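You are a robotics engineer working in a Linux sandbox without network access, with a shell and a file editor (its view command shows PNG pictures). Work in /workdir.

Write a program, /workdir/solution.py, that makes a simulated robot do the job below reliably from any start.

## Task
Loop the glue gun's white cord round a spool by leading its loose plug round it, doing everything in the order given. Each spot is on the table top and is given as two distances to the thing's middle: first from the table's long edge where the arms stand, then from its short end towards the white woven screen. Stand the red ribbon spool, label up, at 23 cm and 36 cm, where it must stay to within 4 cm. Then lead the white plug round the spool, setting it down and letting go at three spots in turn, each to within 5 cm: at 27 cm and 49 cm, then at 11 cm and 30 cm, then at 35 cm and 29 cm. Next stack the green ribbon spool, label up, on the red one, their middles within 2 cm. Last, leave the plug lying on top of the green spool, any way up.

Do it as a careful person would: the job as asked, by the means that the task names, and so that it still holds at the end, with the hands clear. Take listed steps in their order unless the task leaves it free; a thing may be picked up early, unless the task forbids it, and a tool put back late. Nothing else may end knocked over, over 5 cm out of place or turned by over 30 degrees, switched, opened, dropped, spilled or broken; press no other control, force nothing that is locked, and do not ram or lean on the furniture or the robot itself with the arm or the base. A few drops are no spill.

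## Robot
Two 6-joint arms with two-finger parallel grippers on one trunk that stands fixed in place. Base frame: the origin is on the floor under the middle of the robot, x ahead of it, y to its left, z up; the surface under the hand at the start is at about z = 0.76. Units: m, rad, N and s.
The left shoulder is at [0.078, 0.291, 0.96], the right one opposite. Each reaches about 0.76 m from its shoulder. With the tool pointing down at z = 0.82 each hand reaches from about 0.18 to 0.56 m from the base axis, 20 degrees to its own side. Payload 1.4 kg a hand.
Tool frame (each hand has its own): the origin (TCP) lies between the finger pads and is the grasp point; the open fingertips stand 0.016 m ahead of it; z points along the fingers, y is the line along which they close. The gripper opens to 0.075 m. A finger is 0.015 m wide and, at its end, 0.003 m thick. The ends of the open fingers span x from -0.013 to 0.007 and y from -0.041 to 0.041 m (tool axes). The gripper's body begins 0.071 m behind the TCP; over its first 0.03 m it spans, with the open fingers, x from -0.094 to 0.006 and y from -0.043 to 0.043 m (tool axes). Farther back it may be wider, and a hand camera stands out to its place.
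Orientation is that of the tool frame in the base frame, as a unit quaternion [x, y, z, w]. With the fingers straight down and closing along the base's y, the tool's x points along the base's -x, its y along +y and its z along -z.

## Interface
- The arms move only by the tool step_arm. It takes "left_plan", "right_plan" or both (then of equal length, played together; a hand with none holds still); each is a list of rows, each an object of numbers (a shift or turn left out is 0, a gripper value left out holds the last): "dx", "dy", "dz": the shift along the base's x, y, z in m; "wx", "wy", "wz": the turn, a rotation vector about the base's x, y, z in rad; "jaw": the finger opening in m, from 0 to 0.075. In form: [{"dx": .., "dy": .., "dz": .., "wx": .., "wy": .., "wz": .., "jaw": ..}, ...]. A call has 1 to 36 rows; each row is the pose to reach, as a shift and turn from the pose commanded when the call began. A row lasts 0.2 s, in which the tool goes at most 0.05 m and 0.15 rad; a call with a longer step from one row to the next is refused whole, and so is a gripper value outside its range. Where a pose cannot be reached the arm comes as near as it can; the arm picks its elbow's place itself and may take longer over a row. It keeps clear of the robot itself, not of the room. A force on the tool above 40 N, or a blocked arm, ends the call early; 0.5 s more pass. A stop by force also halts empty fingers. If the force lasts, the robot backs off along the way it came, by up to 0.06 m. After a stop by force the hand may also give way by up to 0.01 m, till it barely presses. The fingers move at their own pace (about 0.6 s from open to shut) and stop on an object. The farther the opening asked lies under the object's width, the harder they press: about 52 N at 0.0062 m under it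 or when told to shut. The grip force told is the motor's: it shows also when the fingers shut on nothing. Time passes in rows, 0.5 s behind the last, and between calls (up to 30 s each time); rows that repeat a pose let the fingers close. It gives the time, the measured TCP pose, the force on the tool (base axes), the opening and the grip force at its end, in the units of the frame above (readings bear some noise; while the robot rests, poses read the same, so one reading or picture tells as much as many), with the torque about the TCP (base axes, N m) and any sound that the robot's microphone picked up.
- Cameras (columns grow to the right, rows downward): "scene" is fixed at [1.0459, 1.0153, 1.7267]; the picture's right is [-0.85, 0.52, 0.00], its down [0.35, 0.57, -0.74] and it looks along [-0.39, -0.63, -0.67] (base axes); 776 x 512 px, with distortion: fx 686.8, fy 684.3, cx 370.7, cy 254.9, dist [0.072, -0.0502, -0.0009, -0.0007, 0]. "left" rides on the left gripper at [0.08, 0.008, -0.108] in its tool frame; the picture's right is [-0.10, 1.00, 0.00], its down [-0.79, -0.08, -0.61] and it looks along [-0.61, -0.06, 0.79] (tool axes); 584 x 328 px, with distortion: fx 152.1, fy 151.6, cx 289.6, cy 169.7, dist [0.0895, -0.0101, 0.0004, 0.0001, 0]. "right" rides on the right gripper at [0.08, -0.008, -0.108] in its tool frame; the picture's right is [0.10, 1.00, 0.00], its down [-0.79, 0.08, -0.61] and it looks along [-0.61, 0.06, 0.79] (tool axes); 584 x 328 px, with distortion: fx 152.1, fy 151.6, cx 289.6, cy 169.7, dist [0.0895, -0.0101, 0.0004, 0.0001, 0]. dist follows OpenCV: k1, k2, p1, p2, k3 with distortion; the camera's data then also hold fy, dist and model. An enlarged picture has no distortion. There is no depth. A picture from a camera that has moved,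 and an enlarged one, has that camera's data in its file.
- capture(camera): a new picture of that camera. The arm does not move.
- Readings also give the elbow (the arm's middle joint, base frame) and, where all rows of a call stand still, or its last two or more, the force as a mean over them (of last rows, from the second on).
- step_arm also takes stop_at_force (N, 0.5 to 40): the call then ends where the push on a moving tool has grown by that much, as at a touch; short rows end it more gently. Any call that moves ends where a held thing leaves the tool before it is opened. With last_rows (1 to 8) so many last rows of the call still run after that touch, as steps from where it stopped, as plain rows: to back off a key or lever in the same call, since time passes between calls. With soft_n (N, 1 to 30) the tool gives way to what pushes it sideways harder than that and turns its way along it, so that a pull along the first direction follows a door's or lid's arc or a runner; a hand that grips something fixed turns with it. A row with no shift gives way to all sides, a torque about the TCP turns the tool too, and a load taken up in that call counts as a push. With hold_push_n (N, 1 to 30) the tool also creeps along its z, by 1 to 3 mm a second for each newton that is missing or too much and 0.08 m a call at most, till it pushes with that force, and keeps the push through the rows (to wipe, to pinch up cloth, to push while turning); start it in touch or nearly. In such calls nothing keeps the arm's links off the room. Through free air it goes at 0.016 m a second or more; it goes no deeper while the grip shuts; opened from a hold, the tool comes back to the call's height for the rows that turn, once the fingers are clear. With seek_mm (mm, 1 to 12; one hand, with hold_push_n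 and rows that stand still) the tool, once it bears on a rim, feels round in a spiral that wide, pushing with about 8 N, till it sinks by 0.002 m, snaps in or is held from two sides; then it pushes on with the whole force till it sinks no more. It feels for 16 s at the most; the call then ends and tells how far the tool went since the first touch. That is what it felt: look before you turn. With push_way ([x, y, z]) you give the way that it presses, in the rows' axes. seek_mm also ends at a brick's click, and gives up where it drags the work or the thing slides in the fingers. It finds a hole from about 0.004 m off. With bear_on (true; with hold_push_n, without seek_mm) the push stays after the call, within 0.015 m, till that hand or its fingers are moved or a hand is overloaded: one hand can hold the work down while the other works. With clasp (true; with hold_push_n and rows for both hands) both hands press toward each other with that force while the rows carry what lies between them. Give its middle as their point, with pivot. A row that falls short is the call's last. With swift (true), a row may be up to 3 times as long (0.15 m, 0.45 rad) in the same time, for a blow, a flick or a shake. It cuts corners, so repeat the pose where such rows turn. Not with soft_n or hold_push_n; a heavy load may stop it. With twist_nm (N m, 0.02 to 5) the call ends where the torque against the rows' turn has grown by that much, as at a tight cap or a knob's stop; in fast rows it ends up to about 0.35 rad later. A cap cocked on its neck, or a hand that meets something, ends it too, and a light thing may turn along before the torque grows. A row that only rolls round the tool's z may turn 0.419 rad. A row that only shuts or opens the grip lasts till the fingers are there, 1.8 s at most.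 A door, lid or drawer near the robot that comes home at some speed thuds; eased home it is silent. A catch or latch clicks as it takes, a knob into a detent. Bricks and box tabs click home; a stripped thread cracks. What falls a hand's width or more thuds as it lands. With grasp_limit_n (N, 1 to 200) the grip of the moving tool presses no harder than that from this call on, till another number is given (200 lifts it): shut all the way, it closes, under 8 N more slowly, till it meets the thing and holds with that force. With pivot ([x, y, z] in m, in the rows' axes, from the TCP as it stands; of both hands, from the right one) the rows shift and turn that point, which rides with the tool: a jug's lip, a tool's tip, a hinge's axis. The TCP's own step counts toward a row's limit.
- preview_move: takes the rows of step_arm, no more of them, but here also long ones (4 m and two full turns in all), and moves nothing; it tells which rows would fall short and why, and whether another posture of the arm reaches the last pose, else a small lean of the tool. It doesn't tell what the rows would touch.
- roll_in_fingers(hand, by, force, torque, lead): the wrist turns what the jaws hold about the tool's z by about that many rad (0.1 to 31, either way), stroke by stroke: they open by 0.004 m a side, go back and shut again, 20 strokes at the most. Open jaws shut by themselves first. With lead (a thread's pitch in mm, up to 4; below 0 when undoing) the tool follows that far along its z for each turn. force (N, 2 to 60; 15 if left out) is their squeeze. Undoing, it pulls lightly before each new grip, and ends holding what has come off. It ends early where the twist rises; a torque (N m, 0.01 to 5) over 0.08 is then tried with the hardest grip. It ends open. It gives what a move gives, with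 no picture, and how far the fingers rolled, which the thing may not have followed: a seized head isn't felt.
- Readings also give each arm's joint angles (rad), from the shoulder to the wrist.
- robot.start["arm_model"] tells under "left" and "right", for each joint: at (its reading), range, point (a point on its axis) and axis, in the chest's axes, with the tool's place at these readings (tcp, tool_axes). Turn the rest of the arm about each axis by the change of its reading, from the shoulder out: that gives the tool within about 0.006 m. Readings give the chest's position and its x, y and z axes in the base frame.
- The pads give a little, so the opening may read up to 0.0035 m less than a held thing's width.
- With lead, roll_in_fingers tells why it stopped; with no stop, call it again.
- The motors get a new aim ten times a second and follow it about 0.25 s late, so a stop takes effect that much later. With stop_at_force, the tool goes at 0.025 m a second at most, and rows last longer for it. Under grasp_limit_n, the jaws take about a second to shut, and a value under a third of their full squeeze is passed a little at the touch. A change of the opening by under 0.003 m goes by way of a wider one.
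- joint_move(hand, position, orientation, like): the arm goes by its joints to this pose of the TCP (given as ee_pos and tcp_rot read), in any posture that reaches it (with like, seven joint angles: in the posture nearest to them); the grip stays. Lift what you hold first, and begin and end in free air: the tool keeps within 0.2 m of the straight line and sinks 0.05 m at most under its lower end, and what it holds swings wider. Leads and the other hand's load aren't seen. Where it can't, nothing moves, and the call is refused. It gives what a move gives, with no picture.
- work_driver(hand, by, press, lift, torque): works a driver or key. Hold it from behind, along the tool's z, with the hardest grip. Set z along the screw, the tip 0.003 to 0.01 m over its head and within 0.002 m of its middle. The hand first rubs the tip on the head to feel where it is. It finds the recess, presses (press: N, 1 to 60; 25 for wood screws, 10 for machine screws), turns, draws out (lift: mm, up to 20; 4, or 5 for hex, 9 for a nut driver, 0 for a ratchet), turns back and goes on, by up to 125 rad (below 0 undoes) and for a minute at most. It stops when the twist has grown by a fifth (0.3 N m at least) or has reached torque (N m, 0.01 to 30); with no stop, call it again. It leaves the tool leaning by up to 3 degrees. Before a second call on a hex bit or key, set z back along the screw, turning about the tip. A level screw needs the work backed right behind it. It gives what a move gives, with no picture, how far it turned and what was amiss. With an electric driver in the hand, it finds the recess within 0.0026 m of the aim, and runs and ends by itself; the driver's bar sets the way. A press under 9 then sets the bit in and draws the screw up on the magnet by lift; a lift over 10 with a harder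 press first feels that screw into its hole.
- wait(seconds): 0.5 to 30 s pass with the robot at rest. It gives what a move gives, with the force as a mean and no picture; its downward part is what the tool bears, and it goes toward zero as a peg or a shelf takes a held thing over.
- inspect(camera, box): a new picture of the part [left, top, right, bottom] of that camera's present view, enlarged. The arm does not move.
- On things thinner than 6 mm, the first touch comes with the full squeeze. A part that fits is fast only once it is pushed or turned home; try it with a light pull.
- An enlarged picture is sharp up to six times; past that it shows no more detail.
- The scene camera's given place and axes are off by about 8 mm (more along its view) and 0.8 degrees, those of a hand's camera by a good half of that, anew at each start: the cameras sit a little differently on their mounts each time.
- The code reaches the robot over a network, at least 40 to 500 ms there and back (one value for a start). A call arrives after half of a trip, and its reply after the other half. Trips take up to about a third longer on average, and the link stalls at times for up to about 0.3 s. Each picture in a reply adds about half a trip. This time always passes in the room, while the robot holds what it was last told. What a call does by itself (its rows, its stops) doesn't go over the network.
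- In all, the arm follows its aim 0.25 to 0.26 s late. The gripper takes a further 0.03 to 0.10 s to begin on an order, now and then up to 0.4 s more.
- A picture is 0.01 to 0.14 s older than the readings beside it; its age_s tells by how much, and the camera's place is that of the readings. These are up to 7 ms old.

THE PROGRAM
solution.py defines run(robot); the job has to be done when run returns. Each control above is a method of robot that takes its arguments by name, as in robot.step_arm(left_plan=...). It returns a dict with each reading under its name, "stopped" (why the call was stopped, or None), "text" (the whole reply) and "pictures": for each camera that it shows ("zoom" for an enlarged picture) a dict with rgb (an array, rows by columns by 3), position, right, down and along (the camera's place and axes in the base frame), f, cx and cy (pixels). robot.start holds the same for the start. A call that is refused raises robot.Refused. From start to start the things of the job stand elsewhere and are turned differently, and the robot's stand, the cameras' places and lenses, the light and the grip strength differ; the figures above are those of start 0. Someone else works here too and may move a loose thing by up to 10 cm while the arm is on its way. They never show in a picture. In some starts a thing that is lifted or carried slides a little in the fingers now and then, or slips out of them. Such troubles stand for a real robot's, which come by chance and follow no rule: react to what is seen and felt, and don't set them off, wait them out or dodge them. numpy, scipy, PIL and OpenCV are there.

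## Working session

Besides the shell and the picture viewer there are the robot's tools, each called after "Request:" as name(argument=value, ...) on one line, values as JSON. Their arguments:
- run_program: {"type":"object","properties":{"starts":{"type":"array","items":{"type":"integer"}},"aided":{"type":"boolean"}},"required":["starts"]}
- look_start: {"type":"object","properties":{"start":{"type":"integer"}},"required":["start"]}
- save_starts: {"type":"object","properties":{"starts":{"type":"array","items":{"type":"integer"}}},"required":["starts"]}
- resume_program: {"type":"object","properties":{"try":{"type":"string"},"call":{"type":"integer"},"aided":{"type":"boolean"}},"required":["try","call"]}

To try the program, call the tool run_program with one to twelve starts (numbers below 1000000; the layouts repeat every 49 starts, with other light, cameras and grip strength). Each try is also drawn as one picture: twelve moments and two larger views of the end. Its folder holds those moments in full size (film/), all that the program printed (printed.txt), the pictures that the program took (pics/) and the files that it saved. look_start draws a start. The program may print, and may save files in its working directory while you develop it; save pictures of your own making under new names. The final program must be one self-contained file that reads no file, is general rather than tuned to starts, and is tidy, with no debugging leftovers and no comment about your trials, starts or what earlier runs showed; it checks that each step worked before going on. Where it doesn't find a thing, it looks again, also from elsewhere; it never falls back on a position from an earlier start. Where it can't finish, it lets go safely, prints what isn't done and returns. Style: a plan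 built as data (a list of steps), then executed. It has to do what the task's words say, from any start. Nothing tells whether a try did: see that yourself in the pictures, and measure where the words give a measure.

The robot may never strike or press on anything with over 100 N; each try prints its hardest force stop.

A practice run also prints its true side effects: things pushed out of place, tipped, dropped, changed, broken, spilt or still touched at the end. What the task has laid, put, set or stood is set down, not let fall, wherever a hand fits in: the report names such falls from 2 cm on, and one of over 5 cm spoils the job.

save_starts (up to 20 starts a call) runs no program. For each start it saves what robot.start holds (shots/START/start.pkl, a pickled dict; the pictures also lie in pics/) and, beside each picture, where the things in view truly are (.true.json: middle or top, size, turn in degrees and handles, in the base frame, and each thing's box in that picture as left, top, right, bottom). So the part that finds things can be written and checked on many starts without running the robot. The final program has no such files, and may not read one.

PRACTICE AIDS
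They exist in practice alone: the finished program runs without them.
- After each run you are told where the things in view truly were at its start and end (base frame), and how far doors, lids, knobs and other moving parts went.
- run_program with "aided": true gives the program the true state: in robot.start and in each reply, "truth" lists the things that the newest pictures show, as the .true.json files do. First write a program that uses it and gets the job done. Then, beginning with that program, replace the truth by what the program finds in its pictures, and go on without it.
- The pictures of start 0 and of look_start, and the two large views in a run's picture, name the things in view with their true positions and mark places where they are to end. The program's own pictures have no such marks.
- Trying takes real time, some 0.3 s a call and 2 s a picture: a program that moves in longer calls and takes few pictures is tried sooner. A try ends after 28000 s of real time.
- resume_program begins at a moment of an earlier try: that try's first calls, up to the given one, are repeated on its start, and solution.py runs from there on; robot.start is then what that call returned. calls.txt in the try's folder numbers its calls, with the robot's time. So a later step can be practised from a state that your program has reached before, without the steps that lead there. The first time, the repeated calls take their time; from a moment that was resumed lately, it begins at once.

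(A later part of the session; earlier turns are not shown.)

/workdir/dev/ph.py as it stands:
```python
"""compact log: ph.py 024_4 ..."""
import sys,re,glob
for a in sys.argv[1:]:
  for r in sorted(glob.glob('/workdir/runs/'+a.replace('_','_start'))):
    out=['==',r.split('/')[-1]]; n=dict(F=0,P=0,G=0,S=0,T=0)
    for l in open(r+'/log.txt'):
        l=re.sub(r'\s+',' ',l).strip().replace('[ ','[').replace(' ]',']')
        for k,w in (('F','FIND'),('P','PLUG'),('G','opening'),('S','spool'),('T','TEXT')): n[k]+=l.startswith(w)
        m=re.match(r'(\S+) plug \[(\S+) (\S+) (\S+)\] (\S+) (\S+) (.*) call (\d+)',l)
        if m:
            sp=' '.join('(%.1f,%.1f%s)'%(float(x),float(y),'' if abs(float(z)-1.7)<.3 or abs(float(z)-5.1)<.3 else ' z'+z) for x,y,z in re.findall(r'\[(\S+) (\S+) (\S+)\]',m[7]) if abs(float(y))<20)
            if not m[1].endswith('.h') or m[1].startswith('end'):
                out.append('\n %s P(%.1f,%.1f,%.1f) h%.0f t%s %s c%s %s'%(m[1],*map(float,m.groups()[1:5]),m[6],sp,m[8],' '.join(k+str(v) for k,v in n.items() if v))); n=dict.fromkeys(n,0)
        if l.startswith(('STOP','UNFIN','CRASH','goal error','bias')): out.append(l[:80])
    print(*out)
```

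Request:
run_program(starts=[297,300,302,314,323,325,328,330,332,334,336,338], aided=true)

```text
start 297: the program ran to its end; ended at 726 s after 381 calls; force stops 0; side effects: none; picture: runs/032_start297/film.png
truly, at the start (base frame, m): ribbon spool middle [0.52, -0.109, 0.777], turned -33.0 degrees; craft table far end top [0.6, 0.18, 0.76], turned 0.0 degrees; glue gun plug middle [0.61, -0.086, 0.78], turned -109.0 degrees; craft table top [0.71, -0.55, 0.76], turned 0.0 degrees; ribbon spool middle [0.326, -0.176, 0.777], turned 144.0 degrees; small wooden block middle [0.3, -0.38, 0.765], turned 0.0 degrees; small wooden block middle [0.38, -0.38, 0.765], turned 0.0 degrees; small wooden block middle [0.46, -0.38, 0.765], turned 0.0 degrees; craft adhesive tube middle [0.57, -0.28, 0.771], turned 90.0 degrees; adhesive tube cap middle [0.632, -0.28, 0.779], turned 90.0 degrees; small wooden block middle [0.5, -0.46, 0.765], turned 0.0 degrees; wooden plaque middle [0.6, -0.38, 0.767], turned 0.0 degrees; candle holder middle [0.368, -0.556, 0.822], turned 0.0 degrees
truly, at the end (base frame, m): ribbon spool middle [0.48, 0.032, 0.777], turned -31.0 degrees; craft table far end top [0.6, 0.18, 0.76], turned 0.0 degrees; glue gun plug middle [0.482, 0.03, 0.845], turned -102.0 degrees; craft table top [0.71, -0.55, 0.76], turned 0.0 degrees; ribbon spool middle [0.48, 0.029, 0.811], turned 169.0 degrees; candle holder middle [0.368, -0.556, 0.822], turned 0.0 degrees; small wooden block middle [0.3, -0.38, 0.765], turned 0.0 degrees; small wooden block middle [0.38, -0.38, 0.765], turned 0.0 degrees; round glass plate middle [0.37, -0.56, 0.762], turned 0.0 degrees; small wooden block middle [0.46, -0.38, 0.765], turned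 0.0 degrees; small wooden block middle [0.5, -0.46, 0.765], turned 0.0 degrees; front screen wing middle [0.044, 0.762, 0.847], turned to 0.0 degrees (shut 0.0, open 80.0); square base board middle [0.595, -0.52, 0.766], turned 0.0 degrees; craft adhesive tube middle [0.57, -0.28, 0.771], turned 90.0 degrees; wooden plaque middle [0.6, -0.38, 0.767], turned 0.0 degrees
truly, parts that move: front screen wing turns from 0 (shut) to 80 (open) degrees: 0 at the start, 0 to 0 on the way, 0 at the end; glue gun stand turns from 0 (shut) to 120 (open) degrees: -0 at the start, -0 to -0 on the way, -0 at the end; glue gun trigger turns from 0 (shut) to 20 (open) degrees: -0 at the start, -0 to -0 on the way, -0 at the end; loaded glue stick slides from 0 (shut) to 134 (open) mm: 0 at the start, 0 to 0 on the way, 0 at the end; glue gun switch slides from 0 (shut) to 9 (open) mm: 9 at the start, 9 to 9 on the way, 9 at the end

start 300: the program ran to its end; ended at 735 s after 399 calls; force stops 0; side effects: none; picture: runs/032_start300/film.png
truly, at the start (base frame, m): ribbon spool middle [0.446, -0.087, 0.777], turned 147.0 degrees; craft table far end top [0.55, 0.28, 0.76], turned 0.0 degrees; glue gun plug middle [0.634, -0.002, 0.78], turned -72.0 degrees; craft table top [0.66, -0.45, 0.76], turned 0.0 degrees; ribbon spool middle [0.305, -0.163, 0.777], turned 79.0 degrees; candle holder middle [0.318, -0.456, 0.822], turned 0.0 degrees; round glass plate middle [0.32, -0.46, 0.762], turned 0.0 degrees; small wooden block middle [0.25, -0.28, 0.765], turned 0.0 degrees; small wooden block middle [0.33, -0.28, 0.765], turned 0.0 degrees; small wooden block middle [0.45, -0.36, 0.765], turned 0.0 degrees; small wooden block middle [0.41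, -0.28, 0.765], turned 0.0 degrees; square base board middle [0.545, -0.42, 0.766], turned 0.0 degrees; wooden slat middle [0.286, -0.77, 0.773], turned 90.0 degrees; wooden slat middle [0.237, -0.77, 0.773], turned 90.0 degrees; wooden slat middle [0.337, -0.77, 0.773], turned 90.0 degrees; paint brush middle [0.562, -0.55, 0.767], turned -17.0 degrees
truly, at the end (base frame, m): ribbon spool middle [0.443, 0.147, 0.777], turned 161.0 degrees; craft table far end top [0.55, 0.28, 0.76], turned 0.0 degrees; glue gun plug middle [0.453, 0.155, 0.849], turned 0.0 degrees; craft table top [0.66, -0.45, 0.76], turned 0.0 degrees; ribbon spool middle [0.446, 0.152, 0.811], turned 113.0 degrees; candle holder middle [0.318, -0.456, 0.822], turned 0.0 degrees; round glass plate middle [0.32, -0.46, 0.762], turned 0.0 degrees; small wooden block middle [0.25, -0.28, 0.765], turned 0.0 degrees; small wooden block middle [0.33, -0.28, 0.765], turned 0.0 degrees; small wooden block middle [0.45, -0.36, 0.765], turned 0.0 degrees; small wooden block middle [0.41, -0.28, 0.765], turned 0.0 degrees; wooden slat middle [0.237, -0.77, 0.773], turned 90.0 degrees; wooden slat middle [0.286, -0.77, 0.773], turned 90.0 degrees; square base board middle [0.545, -0.42, 0.766], turned 0.0 degrees; wooden slat middle [0.337, -0.77, 0.773], turned 90.0 degrees; paint brush middle [0.562, -0.55, 0.767], turned -17.0 degrees
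truly, parts that move: glue gun stand turns from 0 (shut) to 120 (open) degrees: -0 at the start, -0 to -0 on the way, -0 at the end; glue gun trigger turns from 0 (shut) to 20 (open) degrees: -0 at the start, -0 to -0 on the way, -0 at the end; loaded glue stick slides from 0 (shut) to 134 (open) mm: 0 at the start, 0 to 0 on the way, 0 at the end

start 302: the program ran to its end; ended at 665 s after 425 calls; force stops 0; side effects: none; picture: runs/032_start302/film.png
truly, at the start (base frame, m): ribbon spool middle [0.467, 0.01, 0.777], turned -27.0 degrees; craft table far end top [0.55, 0.28, 0.76], turned 0.0 degrees; glue gun plug middle [0.58, 0.034, 0.78], turned -15.0 degrees; craft table top [0.66, -0.45, 0.76], turned 0.0 degrees; ribbon spool middle [0.354, -0.201, 0.777], turned 146.0 degrees; small wooden block middle [0.33, -0.28, 0.765], turned 0.0 degrees; small wooden block middle [0.25, -0.28, 0.765], turned 0.0 degrees; small wooden block middle [0.41, -0.28, 0.765], turned 0.0 degrees; craft adhesive tube middle [0.52, -0.18, 0.771], turned 90.0 degrees; adhesive tube cap middle [0.582, -0.18, 0.779], turned 90.0 degrees; small wooden block middle [0.45, -0.36, 0.765], turned 0.0 degrees; wooden plaque middle [0.55, -0.28, 0.767], turned 0.0 degrees; candle holder middle [0.318, -0.456, 0.822], turned 0.0 degrees; round glass plate middle [0.32, -0.46, 0.762], turned 0.0 degrees; square base board middle [0.545, -0.42, 0.766], turned 0.0 degrees
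truly, at the end (base frame, m): ribbon spool middle [0.43, 0.152, 0.777], turned -14.0 degrees; craft table far end top [0.55, 0.28, 0.76], turned 0.0 degrees; glue gun plug middle [0.439, 0.154, 0.843], turned -42.0 degrees; craft table top [0.66, -0.45, 0.76], turned 0.0 degrees; ribbon spool middle [0.433, 0.151, 0.811], turned -169.0 degrees; candle holder middle [0.318, -0.456, 0.822], turned 0.0 degrees; round glass plate middle [0.32, -0.46, 0.762], turned 0.0 degrees; small wooden block middle [0.25, -0.28, 0.765], turned 0.0 degrees; small wooden block middle [0.33, -0.28, 0.765], turned 0.0 degrees; small wooden block middle [0.45, -0.36, 0.765], turned 0.0 degrees; small wooden block middle [0.41, -0.28, 0.765], turned 0.0 degrees; wooden slat middle [0.237, -0.77, 0.773], turned 90.0 degrees; wooden slat middle [0.286, -0.77, 0.773], turned 90.0 degrees; wooden slat middle [0.337, -0.77, 0.773], turned 90.0 degrees; square base board middle [0.545, -0.42, 0.766], turned 0.0 degrees; paint brush middle [0.562, -0.55, 0.767], turned -17.0 degrees
truly, parts that move: glue gun stand turns from 0 (shut) to 120 (open) degrees: -0 at the start, -0 to -0 on the way, -0 at the end; glue gun trigger turns from 0 (shut) to 20 (open) degrees: -0 at the start, -0 to -0 on the way, -0 at the end; loaded glue stick slides from 0 (shut) to 134 (open) mm: 0 at the start, 0 to 0 on the way, 0 at the end; glue gun switch slides from 0 (shut) to 9 (open) mm: 9 at the start, 9 to 9 on the way, 9 at the end

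start 314: the program ran to its end; ended at 537 s after 359 calls; force stops 0; side effects: none; picture: runs/032_start314/film.png
truly, at the start (base frame, m): ribbon spool middle [0.466, -0.052, 0.777], turned 116.0 degrees; craft table far end top [0.55, 0.23, 0.76], turned 0.0 degrees; glue gun plug middle [0.624, -0.013, 0.78], turned -138.0 degrees; craft table top [0.66, -0.5, 0.76], turned 0.0 degrees; ribbon spool middle [0.321, -0.136, 0.777], turned 153.0 degrees; small wooden block middle [0.25, -0.33, 0.765], turned 0.0 degrees; small wooden block middle [0.33, -0.33, 0.765], turned 0.0 degrees; small wooden block middle [0.41, -0.33, 0.765], turned 0.0 degrees; craft adhesive tube middle [0.52, -0.23, 0.771], turned 90.0 degrees; adhesive tube cap middle [0.582, -0.23, 0.779], turned 90.0 degrees; small wooden block middle [0.45, -0.41, 0.765], turned 0.0 degrees; wooden plaque middle [0.55, -0.33, 0.767], turned 0.0 degrees; candle holder middle [0.318, -0.506, 0.822], turned 0.0 degrees
truly, at the end (base frame, m): ribbon spool middle [0.433, 0.077, 0.777], turned 129.0 degrees; craft table far end top [0.55, 0.23, 0.76], turned 0.0 degrees; glue gun plug middle [0.431, 0.07, 0.844], turned -126.0 degrees; craft table top [0.66, -0.5, 0.76], turned 0.0 degrees; ribbon spool middle [0.433, 0.072, 0.811], turned 160.0 degrees; candle holder middle [0.318, -0.506, 0.822], turned 0.0 degrees; small wooden block middle [0.25, -0.33, 0.765], turned 0.0 degrees; round glass plate middle [0.32, -0.51, 0.762], turned 0.0 degrees; small wooden block middle [0.33, -0.33, 0.765], turned 0.0 degrees; small wooden block middle [0.41, -0.33, 0.765], turned 0.0 degrees; small wooden block middle [0.45, -0.41, 0.765], turned 0.0 degrees; square base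 board middle [0.545, -0.47, 0.766], turned 0.0 degrees; wooden plaque middle [0.55, -0.33, 0.767], turned 0.0 degrees; craft adhesive tube middle [0.52, -0.23, 0.771], turned 90.0 degrees; wooden slat middle [0.237, -0.82, 0.773], turned 90.0 degrees; wooden slat middle [0.286, -0.82, 0.773], turned 90.0 degrees
truly, parts that move: glue gun stand turns from 0 (shut) to 120 (open) degrees: -0 at the start, -0 to -0 on the way, -0 at the end; glue gun trigger turns from 0 (shut) to 20 (open) degrees: -0 at the start, -0 to -0 on the way, -0 at the end; loaded glue stick slides from 0 (shut) to 134 (open) mm: 0 at the start, 0 to 0 on the way, 0 at the end; front screen wing turns from 0 (shut) to 80 (open) degrees: 0 at the start, 0 to 0 on the way, 0 at the end; glue gun switch slides from 0 (shut) to 9 (open) mm: 9 at the start, 9 to 9 on the way, 9 at the end

start 323: the program ran to its end; ended at 704 s after 382 calls; force stops 0; side effects: none; picture: runs/032_start323/film.png
truly, at the start (base frame, m): ribbon spool middle [0.468, -0.078, 0.777], turned -56.0 degrees; craft table far end top [0.55, 0.23, 0.76], turned 0.0 degrees; glue gun plug middle [0.562, -0.021, 0.78], turned -151.0 degrees; craft table top [0.66, -0.5, 0.76], turned 0.0 degrees; ribbon spool middle [0.31, -0.137, 0.777], turned 158.0 degrees; small wooden block middle [0.33, -0.33, 0.765], turned 0.0 degrees; craft adhesive tube middle [0.52, -0.23, 0.771], turned 90.0 degrees; small wooden block middle [0.41, -0.33, 0.765], turned 0.0 degrees; small wooden block middle [0.25, -0.33, 0.765], turned 0.0 degrees; adhesive tube cap middle [0.582, -0.23, 0.779], turned 90.0 degrees; wooden plaque middle [0.55, -0.33, 0.767], turned 0.0 degrees; small wooden block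 middle [0.45, -0.41, 0.765], turned 0.0 degrees; candle holder middle [0.318, -0.506, 0.822], turned 0.0 degrees; round glass plate middle [0.32, -0.51, 0.762], turned 0.0 degrees; square base board middle [0.545, -0.47, 0.766], turned 0.0 degrees; wooden slat middle [0.723, -0.13, 0.773], turned 90.0 degrees
truly, at the end (base frame, m): ribbon spool middle [0.442, 0.079, 0.777], turned -41.0 degrees; craft table far end top [0.55, 0.23, 0.76], turned 0.0 degrees; glue gun plug middle [0.437, 0.074, 0.844], turned -162.0 degrees; craft table top [0.66, -0.5, 0.76], turned 0.0 degrees; ribbon spool middle [0.441, 0.08, 0.811], turned 150.0 degrees; candle holder middle [0.318, -0.506, 0.822], turned 0.0 degrees; small wooden block middle [0.25, -0.33, 0.765], turned 0.0 degrees; round glass plate middle [0.32, -0.51, 0.762], turned 0.0 degrees; small wooden block middle [0.33, -0.33, 0.765], turned 0.0 degrees; small wooden block middle [0.41, -0.33, 0.765], turned 0.0 degrees; small wooden block middle [0.45, -0.41, 0.765], turned 0.0 degrees; square base board middle [0.545, -0.47, 0.766], turned 0.0 degrees; wooden plaque middle [0.55, -0.33, 0.767], turned 0.0 degrees; craft adhesive tube middle [0.52, -0.23, 0.771], turned 90.0 degrees; wooden slat middle [0.237, -0.82, 0.773], turned 90.0 degrees; front screen wing middle [-0.006, 0.812, 0.847], turned to 0.0 degrees (shut 0.0, open 80.0)
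truly, parts that move: front screen wing turns from 0 (shut) to 80 (open) degrees: 0 at the start, 0 to 0 on the way, 0 at the end; loaded glue stick slides from 0 (shut) to 134 (open) mm: 0 at the start, 0 to 0 on the way, 0 at the end; glue gun trigger turns from 0 (shut) to 20 (open) degrees: -0 at the start, -0 to -0 on the way, -0 at the end; glue gun stand turns from 0 (shut) to 120 (open) degrees: -0 at the start, -0 to -0 on the way, -0 at the end

start 325: the program ran to its end; ended at 849 s after 513 calls; force stops 0; side effects: none; picture: runs/032_start325/film.png
truly, at the start (base frame, m): ribbon spool middle [0.549, -0.093, 0.777], turned -142.0 degrees; craft table far end top [0.6, 0.18, 0.76], turned 0.0 degrees; glue gun plug middle [0.694, -0.06, 0.78], turned -109.0 degrees; craft table top [0.71, -0.55, 0.76], turned 0.0 degrees; ribbon spool middle [0.414, -0.286, 0.777], turned -152.0 degrees; small wooden block middle [0.3, -0.38, 0.765], turned 0.0 degrees; small wooden block middle [0.38, -0.38, 0.765], turned 0.0 degrees; small wooden block middle [0.46, -0.38, 0.765], turned 0.0 degrees; craft adhesive tube middle [0.57, -0.28, 0.771], turned 90.0 degrees; small wooden block middle [0.5, -0.46, 0.765], turned 0.0 degrees; candle holder middle [0.368, -0.556, 0.822], turned 0.0 degrees; adhesive tube cap middle [0.632, -0.28, 0.779], turned 90.0 degrees; wooden plaque middle [0.6, -0.38, 0.767], turned 0.0 degrees; round glass plate middle [0.37, -0.56, 0.762], turned 0.0 degrees; square base board middle [0.595, -0.52, 0.766], turned 0.0 degrees
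truly, at the end (base frame, m): ribbon spool middle [0.469, 0.041, 0.777], turned -129.0 degrees; craft table far end top [0.6, 0.18, 0.76], turned 0.0 degrees; glue gun plug middle [0.461, 0.034, 0.846], turned -102.0 degrees; craft table top [0.71, -0.55, 0.76], turned 0.0 degrees; ribbon spool middle [0.468, 0.039, 0.811], turned -102.0 degrees; candle holder middle [0.368, -0.556, 0.822], turned 0.0 degrees; small wooden block middle [0.3, -0.38, 0.765], turned 0.0 degrees; small wooden block middle [0.38, -0.38, 0.765], turned 0.0 degrees; round glass plate middle [0.37, -0.56, 0.762], turned 0.0 degrees; small wooden block middle [0.46, -0.38, 0.765], turned 0.0 degrees; small wooden block middle [0.5, -0.46, 0.765], turned 0.0 degrees; front screen wing middle [0.044, 0.762, 0.847], turned to 0.0 degrees (shut 0.0, open 80.0); square base board middle [0.595, -0.52, 0.766], turned 0.0 degrees; craft adhesive tube middle [0.57, -0.28, 0.771], turned 90.0 degrees; wooden plaque middle [0.6, -0.38, 0.767], turned 0.0 degrees
truly, parts that move: front screen wing turns from 0 (shut) to 80 (open) degrees: 0 at the start, 0 to 0 on the way, 0 at the end; glue gun stand turns from 0 (shut) to 120 (open) degrees: -0 at the start, -0 to -0 on the way, -0 at the end; glue gun trigger turns from 0 (shut) to 20 (open) degrees: -0 at the start, -0 to -0 on the way, -0 at the end; loaded glue stick slides from 0 (shut) to 134 (open) mm: 0 at the start, 0 to 0 on the way, 0 at the end; glue gun switch slides from 0 (shut) to 9 (open) mm: 9 at the start, 9 to 9 on the way, 9 at the end

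start 328: the program ran to its end; ended at 605 s after 365 calls; force stops 0; side effects: none; picture: runs/032_start328/film.png
truly, at the start (base frame, m): ribbon spool middle [0.518, -0.003, 0.777], turned 0.0 degrees; craft table far end top [0.6, 0.28, 0.76], turned 0.0 degrees; glue gun plug middle [0.624, 0.032, 0.78], turned 19.0 degrees; craft table top [0.71, -0.45, 0.76], turned 0.0 degrees; ribbon spool middle [0.404, -0.16, 0.777], turned 166.0 degrees; small wooden block middle [0.3, -0.28, 0.765], turned 0.0 degrees; small wooden block middle [0.38, -0.28, 0.765], turned 0.0 degrees; small wooden block middle [0.46, -0.28, 0.765], turned 0.0 degrees; craft adhesive tube middle [0.57, -0.18, 0.771], turned 90.0 degrees; small wooden block middle [0.5, -0.36, 0.765], turned 0.0 degrees; adhesive tube cap middle [0.632, -0.18, 0.779], turned 90.0 degrees; candle holder middle [0.368, -0.456, 0.822], turned 0.0 degrees; wooden plaque middle [0.6, -0.28, 0.767], turned 0.0 degrees; round glass plate middle [0.37, -0.46, 0.762], turned 0.0 degrees
truly, at the end (base frame, m): ribbon spool middle [0.479, 0.125, 0.777], turned 38.0 degrees; craft table far end top [0.6, 0.28, 0.76], turned 0.0 degrees; glue gun plug middle [0.482, 0.127, 0.845], turned 0.0 degrees; craft table top [0.71, -0.45, 0.76], turned 0.0 degrees; ribbon spool middle [0.483, 0.126, 0.811], turned -159.0 degrees; candle holder middle [0.368, -0.456, 0.822], turned 0.0 degrees; round glass plate middle [0.37, -0.46, 0.762], turned 0.0 degrees; small wooden block middle [0.3, -0.28, 0.765], turned 0.0 degrees; small wooden block middle [0.38, -0.28, 0.765], turned 0.0 degrees; small wooden block middle [0.46, -0.28, 0.765], turned 0.0 degrees; small wooden block middle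 [0.5, -0.36, 0.765], turned 0.0 degrees; wooden slat middle [0.287, -0.77, 0.773], turned 90.0 degrees; wooden slat middle [0.336, -0.77, 0.773], turned 90.0 degrees; wooden slat middle [0.387, -0.77, 0.773], turned 90.0 degrees; square base board middle [0.595, -0.42, 0.766], turned 0.0 degrees
truly, parts that move: glue gun stand turns from 0 (shut) to 120 (open) degrees: -0 at the start, -0 to -0 on the way, -0 at the end; glue gun trigger turns from 0 (shut) to 20 (open) degrees: -0 at the start, -0 to -0 on the way, -0 at the end; loaded glue stick slides from 0 (shut) to 134 (open) mm: 0 at the start, 0 to 0 on the way, 0 at the end

start 330: the program ran to its end; ended at 1115 s after 642 calls; force stops 0; side effects: none; picture: runs/032_start330/film.png
truly, at the start (base frame, m): ribbon spool middle [0.537, -0.046, 0.777], turned -162.0 degrees; craft table far end top [0.6, 0.23, 0.76], turned 0.0 degrees; glue gun plug middle [0.658, -0.016, 0.78], turned -17.0 degrees; craft table top [0.71, -0.5, 0.76], turned 0.0 degrees; ribbon spool middle [0.432, -0.113, 0.777], turned 11.0 degrees; small wooden block middle [0.3, -0.33, 0.765], turned 0.0 degrees; small wooden block middle [0.38, -0.33, 0.765], turned 0.0 degrees; small wooden block middle [0.46, -0.33, 0.765], turned 0.0 degrees; craft adhesive tube middle [0.57, -0.23, 0.771], turned 90.0 degrees; adhesive tube cap middle [0.632, -0.23, 0.779], turned 90.0 degrees; small wooden block middle [0.5, -0.41, 0.765], turned 0.0 degrees; candle holder middle [0.368, -0.506, 0.822], turned 0.0 degrees; wooden plaque middle [0.6, -0.33, 0.767], turned 0.0 degrees; round glass plate middle [0.37, -0.51, 0.762], turned 0.0 degrees
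truly, at the end (base frame, m): ribbon spool middle [0.485, 0.073, 0.777], turned -151.0 degrees; craft table far end top [0.6, 0.23, 0.76], turned 0.0 degrees; glue gun plug middle [0.475, 0.07, 0.846], turned -4.0 degrees; craft table top [0.71, -0.5, 0.76], turned 0.0 degrees; ribbon spool middle [0.481, 0.075, 0.811], turned 21.0 degrees; candle holder middle [0.368, -0.506, 0.822], turned 0.0 degrees; small wooden block middle [0.3, -0.33, 0.765], turned 0.0 degrees; round glass plate middle [0.37, -0.51, 0.762], turned 0.0 degrees; small wooden block middle [0.38, -0.33, 0.765], turned 0.0 degrees; small wooden block middle [0.46, -0.33, 0.765], turned 0.0 degrees; small wooden block middle [0.5, -0.41, 0.765], turned 0.0 degrees; front screen wing middle [0.044, 0.812, 0.847], turned to 0.0 degrees (shut 0.0, open 80.0); wooden slat middle [0.287, -0.82, 0.773], turned 90.0 degrees; square base board middle [0.595, -0.47, 0.766], turned 0.0 degrees; wooden slat middle [0.336, -0.82, 0.773], turned 90.0 degrees
truly, parts that move: front screen wing turns from 0 (shut) to 80 (open) degrees: 0 at the start, 0 to 0 on the way, 0 at the end; glue gun stand turns from 0 (shut) to 120 (open) degrees: -0 at the start, -0 to -0 on the way, -0 at the end; glue gun trigger turns from 0 (shut) to 20 (open) degrees: -0 at the start, -0 to -0 on the way, -0 at the end; loaded glue stick slides from 0 (shut) to 134 (open) mm: 0 at the start, 0 to 0 on the way, 0 at the end; glue gun switch slides from 0 (shut) to 9 (open) mm: 9 at the start, 9 to 9 on the way, 9 at the end

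start 332: the program ran to its end; ended at 691 s after 351 calls; force stops 0; side effects: none; picture: runs/032_start332/film.png
truly, at the start (base frame, m): ribbon spool middle [0.455, -0.075, 0.777], turned 46.0 degrees; craft table far end top [0.55, 0.23, 0.76], turned 0.0 degrees; glue gun plug middle [0.624, -0.039, 0.78], turned 99.0 degrees; craft table top [0.66, -0.5, 0.76], turned 0.0 degrees; ribbon spool middle [0.287, -0.216, 0.777], turned -116.0 degrees; small wooden block middle [0.33, -0.33, 0.765], turned 0.0 degrees; small wooden block middle [0.25, -0.33, 0.765], turned 0.0 degrees; small wooden block middle [0.41, -0.33, 0.765], turned 0.0 degrees; craft adhesive tube middle [0.52, -0.23, 0.771], turned 90.0 degrees; adhesive tube cap middle [0.582, -0.23, 0.779], turned 90.0 degrees; small wooden block middle [0.45, -0.41, 0.765], turned 0.0 degrees; wooden plaque middle [0.55, -0.33, 0.767], turned 0.0 degrees; candle holder middle [0.318, -0.506, 0.822], turned 0.0 degrees; round glass plate middle [0.32, -0.51, 0.762], turned 0.0 degrees
truly, at the end (base frame, m): ribbon spool middle [0.424, 0.099, 0.777], turned 63.0 degrees; glue gun plug middle [0.436, 0.091, 0.846], turned 90.0 degrees; craft table top [0.66, -0.5, 0.76], turned 0.0 degrees; ribbon spool middle [0.426, 0.095, 0.811], turned -76.0 degrees; candle holder middle [0.318, -0.506, 0.822], turned 0.0 degrees; round glass plate middle [0.32, -0.51, 0.762], turned 0.0 degrees; small wooden block middle [0.25, -0.33, 0.765], turned 0.0 degrees; small wooden block middle [0.33, -0.33, 0.765], turned 0.0 degrees; small wooden block middle [0.41, -0.33, 0.765], turned 0.0 degrees; small wooden block middle [0.45, -0.41, 0.765], turned 0.0 degrees; square base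 board middle [0.545, -0.47, 0.766], turned 0.0 degrees; wooden plaque middle [0.55, -0.33, 0.767], turned 0.0 degrees; wooden slat middle [0.237, -0.82, 0.773], turned 90.0 degrees; craft adhesive tube middle [0.52, -0.23, 0.771], turned 90.0 degrees; wooden slat middle [0.286, -0.82, 0.773], turned 90.0 degrees; paint brush middle [0.562, -0.6, 0.767], turned -17.0 degrees
truly, parts that move: glue gun stand turns from 0 (shut) to 120 (open) degrees: -0 at the start, -0 to -0 on the way, -0 at the end; glue gun trigger turns from 0 (shut) to 20 (open) degrees: -0 at the start, -0 to -0 on the way, -0 at the end; loaded glue stick slides from 0 (shut) to 134 (open) mm: 0 at the start, 0 to 0 on the way, 0 at the end; front screen wing turns from 0 (shut) to 80 (open) degrees: 0 at the start, 0 to 0 on the way, 0 at the end

start 334: the program ran to its end; ended at 592 s after 369 calls; force stops 0; side effects: none; picture: runs/032_start334/film.png
truly, at the start (base frame, m): ribbon spool middle [0.547, -0.127, 0.777], turned -85.0 degrees; craft table far end top [0.55, 0.18, 0.76], turned 0.0 degrees; glue gun plug middle [0.654, -0.1, 0.78], turned -28.0 degrees; craft table top [0.66, -0.55, 0.76], turned 0.0 degrees; ribbon spool middle [0.343, -0.239, 0.777], turned -42.0 degrees; small wooden block middle [0.33, -0.38, 0.765], turned 0.0 degrees; craft adhesive tube middle [0.52, -0.28, 0.771], turned 90.0 degrees; small wooden block middle [0.41, -0.38, 0.765], turned 0.0 degrees; small wooden block middle [0.25, -0.38, 0.765], turned 0.0 degrees; adhesive tube cap middle [0.582, -0.28, 0.779], turned 90.0 degrees; wooden plaque middle [0.55, -0.38, 0.767], turned 0.0 degrees; small wooden block middle [0.45, -0.46, 0.765], turned 0.0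 degrees; candle holder middle [0.318, -0.556, 0.822], turned 0.0 degrees; round glass plate middle [0.32, -0.56, 0.762], turned 0.0 degrees; wooden slat middle [0.723, -0.18, 0.773], turned 90.0 degrees; square base board middle [0.545, -0.52, 0.766], turned 0.0 degrees
truly, at the end (base frame, m): ribbon spool middle [0.42, 0.042, 0.777], turned -61.0 degrees; craft table far end top [0.55, 0.18, 0.76], turned 0.0 degrees; glue gun plug middle [0.414, 0.027, 0.846], turned -45.0 degrees; craft table top [0.66, -0.55, 0.76], turned 0.0 degrees; ribbon spool middle [0.421, 0.038, 0.811], turned 6.0 degrees; candle holder middle [0.318, -0.556, 0.822], turned 0.0 degrees; small wooden block middle [0.25, -0.38, 0.765], turned 0.0 degrees; small wooden block middle [0.33, -0.38, 0.765], turned 0.0 degrees; round glass plate middle [0.32, -0.56, 0.762], turned 0.0 degrees; small wooden block middle [0.41, -0.38, 0.765], turned 0.0 degrees; small wooden block middle [0.45, -0.46, 0.765], turned 0.0 degrees; square base board middle [0.545, -0.52, 0.766], turned 0.0 degrees; front screen wing middle [-0.006, 0.762, 0.847], turned to 0.0 degrees (shut 0.0, open 80.0); wooden plaque middle [0.55, -0.38, 0.767], turned 0.0 degrees; craft adhesive tube middle [0.52, -0.28, 0.771], turned 90.0 degrees
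truly, parts that move: front screen wing turns from 0 (shut) to 80 (open) degrees: 0 at the start, 0 to 0 on the way, 0 at the end; glue gun stand turns from 0 (shut) to 120 (open) degrees: -0 at the start, -0 to -0 on the way, -0 at the end; loaded glue stick slides from 0 (shut) to 134 (open) mm: 0 at the start, 0 to 0 on the way, 0 at the end; glue gun trigger turns from 0 (shut) to 20 (open) degrees: -0 at the start, -0 to -0 on the way, -0 at the end; glue gun switch slides from 0 (shut) to 9 (open) mm: 9 at the start, 9 to 9 on the way, 9 at the end

start 336: the program ran to its end; ended at 620 s after 370 calls; force stops 0; side effects: none; picture: runs/032_start336/film.png
truly, at the start (base frame, m): ribbon spool middle [0.449, -0.081, 0.777], turned -37.0 degrees; craft table far end top [0.5, 0.28, 0.76], turned 0.0 degrees; glue gun plug middle [0.52, 0.027, 0.78], turned 172.0 degrees; craft table top [0.61, -0.45, 0.76], turned 0.0 degrees; ribbon spool middle [0.27, -0.102, 0.777], turned -60.0 degrees; candle holder middle [0.268, -0.456, 0.822], turned 0.0 degrees; round glass plate middle [0.27, -0.46, 0.762], turned 0.0 degrees; small wooden block middle [0.4, -0.36, 0.765], turned 0.0 degrees; small wooden block middle [0.28, -0.28, 0.765], turned 0.0 degrees; small wooden block middle [0.2, -0.28, 0.765], turned 0.0 degrees; small wooden block middle [0.36, -0.28, 0.765], turned 0.0 degrees; square base board middle [0.495, -0.42, 0.766], turned 0.0 degrees; paint brush middle [0.512, -0.55, 0.767], turned -17.0 degrees; wooden plaque middle [0.5, -0.28, 0.767], turned 0.0 degrees; stir stick middle [0.488, -0.628, 0.761], turned 14.0 degrees; craft adhesive tube middle [0.47, -0.18, 0.771], turned 90.0 degrees
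truly, at the end (base frame, m): ribbon spool middle [0.377, 0.133, 0.777], turned -13.0 degrees; craft table far end top [0.5, 0.28, 0.76], turned 0.0 degrees; glue gun plug middle [0.368, 0.142, 0.846], turned 167.0 degrees; craft table top [0.61, -0.45, 0.76], turned 0.0 degrees; ribbon spool middle [0.374, 0.135, 0.811], turned -36.0 degrees; candle holder middle [0.268, -0.456, 0.822], turned 0.0 degrees; round glass plate middle [0.27, -0.46, 0.762], turned 0.0 degrees; small wooden block middle [0.2, -0.28, 0.765], turned 0.0 degrees; small wooden block middle [0.28, -0.28, 0.765], turned 0.0 degrees; small wooden block middle [0.4, -0.36, 0.765], turned 0.0 degrees; small wooden block middle [0.36, -0.28, 0.765], turned 0.0 degrees; square base board middle [0.495, -0.42, 0.766], turned 0.0 degrees; paint brush middle [0.512, -0.55, 0.767], turned -17.0 degrees; wooden plaque middle [0.5, -0.28, 0.767], turned 0.0 degrees; wooden slat middle [0.236, -0.77, 0.773], turned 90.0 degrees; wooden slat middle [0.187, -0.77, 0.773], turned 90.0 degrees
truly, parts that move: glue gun stand turns from 0 (shut) to 120 (open) degrees: -0 at the start, -0 to -0 on the way, -0 at the end; loaded glue stick slides from 0 (shut) to 134 (open) mm: 0 at the start, 0 to 0 on the way, 0 at the end; glue gun trigger turns from 0 (shut) to 20 (open) degrees: -0 at the start, -0 to -0 on the way, -0 at the end

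start 338: the program ran to its end; ended at 676 s after 359 calls; force stops 0; side effects: none; picture: runs/032_start338/film.png
truly, at the start (base frame, m): ribbon spool middle [0.459, -0.05, 0.777], turned 108.0 degrees; craft table far end top [0.55, 0.23, 0.76], turned 0.0 degrees; glue gun plug middle [0.633, -0.018, 0.78], turned 123.0 degrees; craft table top [0.66, -0.5, 0.76], turned 0.0 degrees; ribbon spool middle [0.32, -0.228, 0.777], turned 25.0 degrees; small wooden block middle [0.33, -0.33, 0.765], turned 0.0 degrees; small wooden block middle [0.25, -0.33, 0.765], turned 0.0 degrees; small wooden block middle [0.41, -0.33, 0.765], turned 0.0 degrees; craft adhesive tube middle [0.52, -0.23, 0.771], turned 90.0 degrees; adhesive tube cap middle [0.582, -0.23, 0.779], turned 90.0 degrees; wooden plaque middle [0.55, -0.33, 0.767], turned 0.0 degrees; small wooden block middle [0.45, -0.41, 0.765], turned 0.0 degrees; candle holder middle [0.318, -0.506, 0.822], turned 0.0 degrees; round glass plate middle [0.32, -0.51, 0.762], turned 0.0 degrees
truly, at the end (base frame, m): ribbon spool middle [0.426, 0.08, 0.777], turned 122.0 degrees; craft table far end top [0.55, 0.23, 0.76], turned 0.0 degrees; glue gun plug middle [0.416, 0.078, 0.845], turned 98.0 degrees; craft table top [0.66, -0.5, 0.76], turned 0.0 degrees; ribbon spool middle [0.425, 0.076, 0.811], turned 71.0 degrees; candle holder middle [0.318, -0.506, 0.822], turned 0.0 degrees; small wooden block middle [0.25, -0.33, 0.765], turned 0.0 degrees; round glass plate middle [0.32, -0.51, 0.762], turned 0.0 degrees; small wooden block middle [0.33, -0.33, 0.765], turned 0.0 degrees; small wooden block middle [0.41, -0.33, 0.765], turned 0.0 degrees; small wooden block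 middle [0.45, -0.41, 0.765], turned 0.0 degrees; square base board middle [0.545, -0.47, 0.766], turned 0.0 degrees; wooden plaque middle [0.55, -0.33, 0.767], turned 0.0 degrees; craft adhesive tube middle [0.52, -0.23, 0.771], turned 90.0 degrees; wooden slat middle [0.237, -0.82, 0.773], turned 90.0 degrees; wooden slat middle [0.286, -0.82, 0.773], turned 90.0 degrees
truly, parts that move: loaded glue stick slides from 0 (shut) to 134 (open) mm: 0 at the start, 0 to 0 on the way, 0 at the end; front screen wing turns from 0 (shut) to 80 (open) degrees: 0 at the start, 0 to 0 on the way, 0 at the end; glue gun stand turns from 0 (shut) to 120 (open) degrees: -0 at the start, -0 to -0 on the way, -0 at the end; glue gun trigger turns from 0 (shut) to 20 (open) degrees: -0 at the start, -0 to -0 on the way, -0 at the end
```

```bash
cd /workdir && python3 dev/ph.py '032_*'
```

```text
== 032_start297 goal error [-0.6 -0.1 0.] bias [0.0003 -0.0164 0.] [-0.0003 0.0164 0.] 
 red P(13.0,-12.6,2.0) h-19 t8 (0.1,-1.1) c114 F1 P1 G3 S17 
 s1 P(3.6,-13.4,2.0) h-11 t9 (0.1,-1.1) c165 F2 P2 G1 
 s2 P(-13.6,6.3,2.0) h-29 t8 (1.3,-1.5) c208 F1 P1 G1 
 s3 P(12.5,6.7,2.0) h-37 t3 (1.3,-1.5) c259 F2 P2 G1 
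 stacked P(12.5,6.7,2.0) h-37 t3 (0.0,-0.7) (0.1,-0.9) c317 G2 S10 
 end.h P(-1.3,-0.0,8.8) h-33 t6 (0.0,-0.7) (0.2,-0.9) c359 G1 S1 
 end P(0.2,-1.0,8.5) h-12 t38 (0.0,-0.8) (0.0,-1.1) c381 F2 P2 S3
== 032_start300 goal error [-0.4 0.2 0.] bias [0.0017 0.0021 0.] [-0.0018 -0.0021 0.] 
 red P(20.4,-14.2,2.0) h18 t0 (-0.5,0.4) c109 F1 P1 G3 S13 
 s1 P(4.3,-13.5,1.9) h49 t61 (-0.5,0.4) c162 F2 P2 G1 
 s2 P(-14.1,5.2,1.6) h71 t90 (1.1,0.7) c212 F2 P2 G1 
 s3 P(12.6,5.2,1.6) h7 t76 (1.2,0.7) c305 F2 P2 G2 
 stacked P(12.6,5.2,1.6) h7 t76 (1.2,0.7) (1.5,1.0) c336 G1 S7 
 end.h P(1.2,1.4,8.9) h72 t89 (1.2,0.7) (1.6,1.0) c377 G1 S1 
 end P(2.3,1.5,8.9) h90 t90 (1.3,0.7) (1.6,1.2) c399 F2 P2 S3
== 032_start302 goal error [-0.1 0.4 0.] bias [0.0009 0.0064 0.] [-0.0009 -0.0064 0.] 
 red P(15.0,-10.6,2.0) h75 t4 (-0.0,1.2) c113 F1 P1 G3 S14 
 s1 P(2.8,-13.4,2.0) h63 t3 (-0.0,1.2) c177 F3 P3 G1 
 s2 P(-13.8,7.1,2.1) h39 t1 (-0.0,1.2) c222 F1 P1 G1 
 s3 P(11.0,6.3,2.1) h25 t14 (-0.0,1.2) c321 F3 P3 G2 
 stacked P(11.0,6.3,2.1) h25 t14 (-0.0,1.2) (0.3,1.1) c362 G1 S9 
 end.h P(-1.0,0.9,8.8) h41 t11 (-0.0,1.2) (0.3,1.1) c403 G1 S1 
 end P(0.9,1.4,8.3) h48 t44 (-0.0,1.2) (0.3,1.1) c425 F2 P2 S3
== 032_start314 goal error [-0.4 -0.3 0.] bias [-0.001 -0.0014 0.] [0.001 0.0014 0.] 
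 red P(19.4,-10.3,2.0) h-48 t0 (0.3,-1.3) c112 F1 P1 G3 S17 
 s1 P(3.2,-16.1,2.0) h-25 t18 (0.3,-1.3) c170 F3 P3 G1 
 s2 P(-12.5,5.5,2.0) h-52 t16 (0.3,-1.3) c216 F1 P1 G1 
 s3 P(12.7,6.6,2.0) h-55 t7 (0.3,-1.3) c264 F1 P1 G1 
 stacked P(12.7,6.6,2.0) h-55 t7 (0.3,-1.3) (0.2,-1.8) c298 G1 S7 
 end.h P(-0.7,-1.3,8.9) h-46 t4 (0.3,-1.3) (0.2,-1.8) c337 G1 S1 
 end P(0.1,-2.0,8.4) h-36 t39 (0.3,-1.3) (0.3,-1.8) c359 F2 P2 S3
== 032_start323 goal error [0.6 0.1 0.] bias [0.0023 0.0096 0.] [-0.0023 -0.0096 0.] 
 red P(13.2,-11.1,2.0) h-61 t2 (1.0,-1.3) c119 F1 P1 G3 S19 
 s1 P(2.8,-14.2,2.0) h-60 t17 (1.0,-1.3) c183 F3 P3 G1 
 s2 P(-11.4,7.1,2.0) h-73 t15 (1.0,-1.3) c234 F1 P1 G1 
 s3 P(14.0,6.6,1.9) h-96 t57 (1.2,-1.0) c287 F1 P1 G1 
 stacked P(14.0,6.6,1.9) h-96 t57 (1.2,-1.1) (1.0,-0.9) c324 G1 S8 
 end.h P(0.8,-0.7,8.7) h-100 t54 (1.2,-1.1) (1.1,-0.9) c360 G1 S1 
 end P(0.7,-1.6,8.4) h-72 t45 (1.2,-1.1) (1.1,-1.0) c382 F2 P2 S3
== 032_start325 goal error [-0.9 0.3 0.] bias [-0.0085 -0.002 0.] [0.0085 0.002 0.] 
 red P(21.4,-10.0,2.0) h-19 t0 (0.1,-0.0) c106 F2 P2 G3 S14 
 s1 P(3.3,-11.8,2.0) h-2 t16 (0.1,-0.0) c201 F3 P3 G2 
 s2 P(-13.9,6.0,2.1) h-7 t4 (0.3,-0.2) c248 F1 P1 G1 
 s3 P(9.3,8.7,2.0) h-31 t3 (0.3,-0.2) c390 F4 P4 G3 
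 stacked P(9.3,8.7,2.0) h-31 t3 (-1.1,0.1) (-1.2,-0.1) c451 G2 S11 
 end.h P(-2.8,-0.2,8.8) h-20 t1 (-1.1,0.1) (-1.2,-0.1) c491 G1 S1 
 end P(-1.9,-0.6,8.6) h-12 t29 (-1.1,0.1) (-1.2,-0.1) c513 F2 P2 S3
== 032_start328 goal error [-0.4 -0.6 0.] bias [-0.0018 -0.0085 0.] [0.0018 0.0085 0.] 
 red P(14.4,-10.8,2.0) h109 t1 (-0.3,-1.5) c120 F1 P1 G3 S17 
 s1 P(1.9,-15.9,2.0) h117 t3 (-0.1,-1.5) c177 F2 P2 G1 
 s2 P(-12.5,5.7,2.0) h94 t3 (-0.1,-1.5) c222 F1 P1 G1 
 s3 P(12.6,5.9,2.0) h107 t0 (-0.1,-1.5) c269 F1 P1 G1 
 stacked P(12.6,5.9,2.0) h107 t0 (-0.1,-1.5) (0.3,-1.3) c304 G1 S7 
 end.h P(0.3,-1.6,8.9) h99 t3 (-0.1,-1.5) (0.3,-1.4) c343 G1 S1 
 end P(0.2,-1.3,8.5) h90 t42 (-0.1,-1.5) (0.3,-1.4) c365 F2 P2 S3
== 032_start330 goal error [-0.2 -0.9 0.] bias [0.0003 0.0026 0.] [-0.0003 -0.0026 0.] 
 red P(17.8,-10.6,2.0) h73 t1 (0.0,-1.7) c109 F1 P1 G3 S14 
 s1 P(3.5,-14.7,2.0) h63 t8 (0.0,-1.7) c163 F2 P2 G1 
 s2 P(-13.1,4.8,2.0) h37 t6 (0.0,-1.7) c207 F1 P1 G1 
 s3 P(13.7,6.2,2.1) h30 t28 (0.0,-1.7) c263 F2 P2 G1 
 stacked P(13.7,6.2,2.1) h30 t28 (0.0,-1.5) (-0.1,-1.1) c330 G2 S12 
 end.h P(-1.2,-1.8,8.9) h50 t34 (0.1,-1.5) (0.0,-1.1) c371 G1 S1 
 end.h P(-2.2,0.6,8.8) h78 t7 (-0.1,-1.2) (-1.7,-0.0) c448 F8 P4 G1 S4 
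 end.h P(11.5,5.2,6.0) h97 t82 (0.5,-1.7) (-1.2,-0.8) c487 F2 P2 G1 S2 
 end.h P(12.2,7.5,2.0) h107 t20 (0.5,-1.7) (-1.2,-0.8) c543 F1 P1 G1 
 end.h P(-0.8,-2.2,8.8) h89 t19 (0.5,-1.7) (0.1,-1.5) c620 F1 P1 G2 S6 
 end P(-0.5,-2.0,8.6) h86 t38 (0.5,-1.7) (0.1,-1.5) c642 F2 P2 S3
== 032_start332 goal error [-1. 0.6 0.] bias [-0.0014 -0.0085 0.] [0.0014 0.0085 0.] 
 red P(19.4,-12.9,2.0) h-171 t2 (-0.6,0.9) c109 F1 P1 G3 S14 
 s1 P(3.4,-12.2,1.9) h-166 t26 (-0.6,0.9) c161 F2 P2 G1 
 s2 P(-13.9,6.0,1.9) h-159 t21 (-0.6,0.9) c203 F1 P1 G1 T2 
 s3 P(10.5,8.2,2.0) h170 t4 (-0.6,0.9) c257 F2 P2 G1 
 stacked P(10.5,8.2,2.0) h170 t4 (-0.6,0.9) (-0.6,0.6) c291 G1 S7 
 end.h P(-0.2,0.2,8.9) h171 t2 (-0.6,0.9) (-0.4,0.5) c329 G1 S1 
 end P(0.6,0.1,8.6) h-180 t30 (-0.6,0.9) (-0.4,0.5) c351 F2 P2 S3
== 032_start334 goal error [-1.4 -0.4 0.] bias [-0.0069 0.0037 0.] [0.0069 -0.0037 0.] 
 red P(22.4,-14.0,2.0) h62 t0 (-1.0,0.2) c117 F2 P2 G3 S14 
 s1 P(3.5,-13.8,2.0) h56 t24 (-1.0,0.2) c175 F2 P2 G1 
 s2 P(-14.2,5.8,1.9) h34 t20 (-1.0,0.2) c218 F1 P1 G1 
 s3 P(11.5,8.1,2.0) h29 t38 (-1.0,0.2) c272 F2 P2 G1 
 stacked P(11.5,8.1,2.0) h29 t38 (-1.0,0.2) (-0.9,-0.2) c306 G1 S7 
 end.h P(-2.0,-1.4,8.7) h45 t34 (-1.0,0.2) (-0.9,-0.2) c347 G1 S1 
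 end P(-1.6,-1.3,8.6) h45 t32 (-1.0,0.2) (-0.9,-0.2) c369 F2 P2 S3
== 032_start336 goal error [0.3 0.1 0.] bias [0.001 -0.0169 0.] [-0.001 0.0169 0.] 
 red P(14.0,-11.3,2.0) h-98 t0 (0.2,-1.2) c136 F1 P1 G4 S20 T1 
 s1 P(3.4,-15.0,2.0) h-89 t1 (-0.3,-0.7) c184 F2 P2 G1 
 s2 P(-11.5,5.6,1.8) h-113 t31 (-0.3,-0.7) c229 F1 P1 G1 
 s3 P(13.1,5.9,1.8) h-119 t38 (-0.3,-0.7) c273 F1 P1 G1 
 stacked P(13.1,5.9,1.8) h-119 t38 (-0.3,-0.7) (-0.6,-0.6) c310 G1 S8 
 end.h P(-1.3,0.4,8.8) h-115 t35 (-0.3,-0.7) (-0.6,-0.5) c348 G1 S1 
 end P(-1.2,0.2,8.6) h-103 t48 (-0.3,-0.7) (-0.6,-0.5) c370 F2 P2 S3
== 032_start338 goal error [-1.5 -0.7 0.] bias [-0.0078 -0.0035 0.] [0.0078 0.0035 0.] 
 red P(20.3,-10.8,2.0) h-147 t0 (-0.4,-1.0) c107 F1 P1 G3 S14 T1 
 s1 P(3.7,-14.0,2.0) h-137 t2 (-0.4,-1.0) c169 F3 P3 G1 
 s2 P(-13.3,4.3,2.0) h-153 t10 (-0.4,-1.0) c212 F1 P1 G1 
 s3 P(9.4,7.3,2.1) h-170 t6 (-0.4,-1.0) c264 F2 P2 G1 
 stacked P(9.4,7.3,2.0) h-170 t5 (-0.4,-1.0) (-0.6,-1.4) c300 G1 S7 
 end.h P(-0.6,-1.2,8.8) h-160 t8 (-0.4,-1.0) (-0.5,-1.4) c337 G1 S1 
 end P(-1.4,-1.2,8.5) h-172 t44 (-0.4,-1.0) (-0.5,-1.4) c359 F2 P2 S3
```

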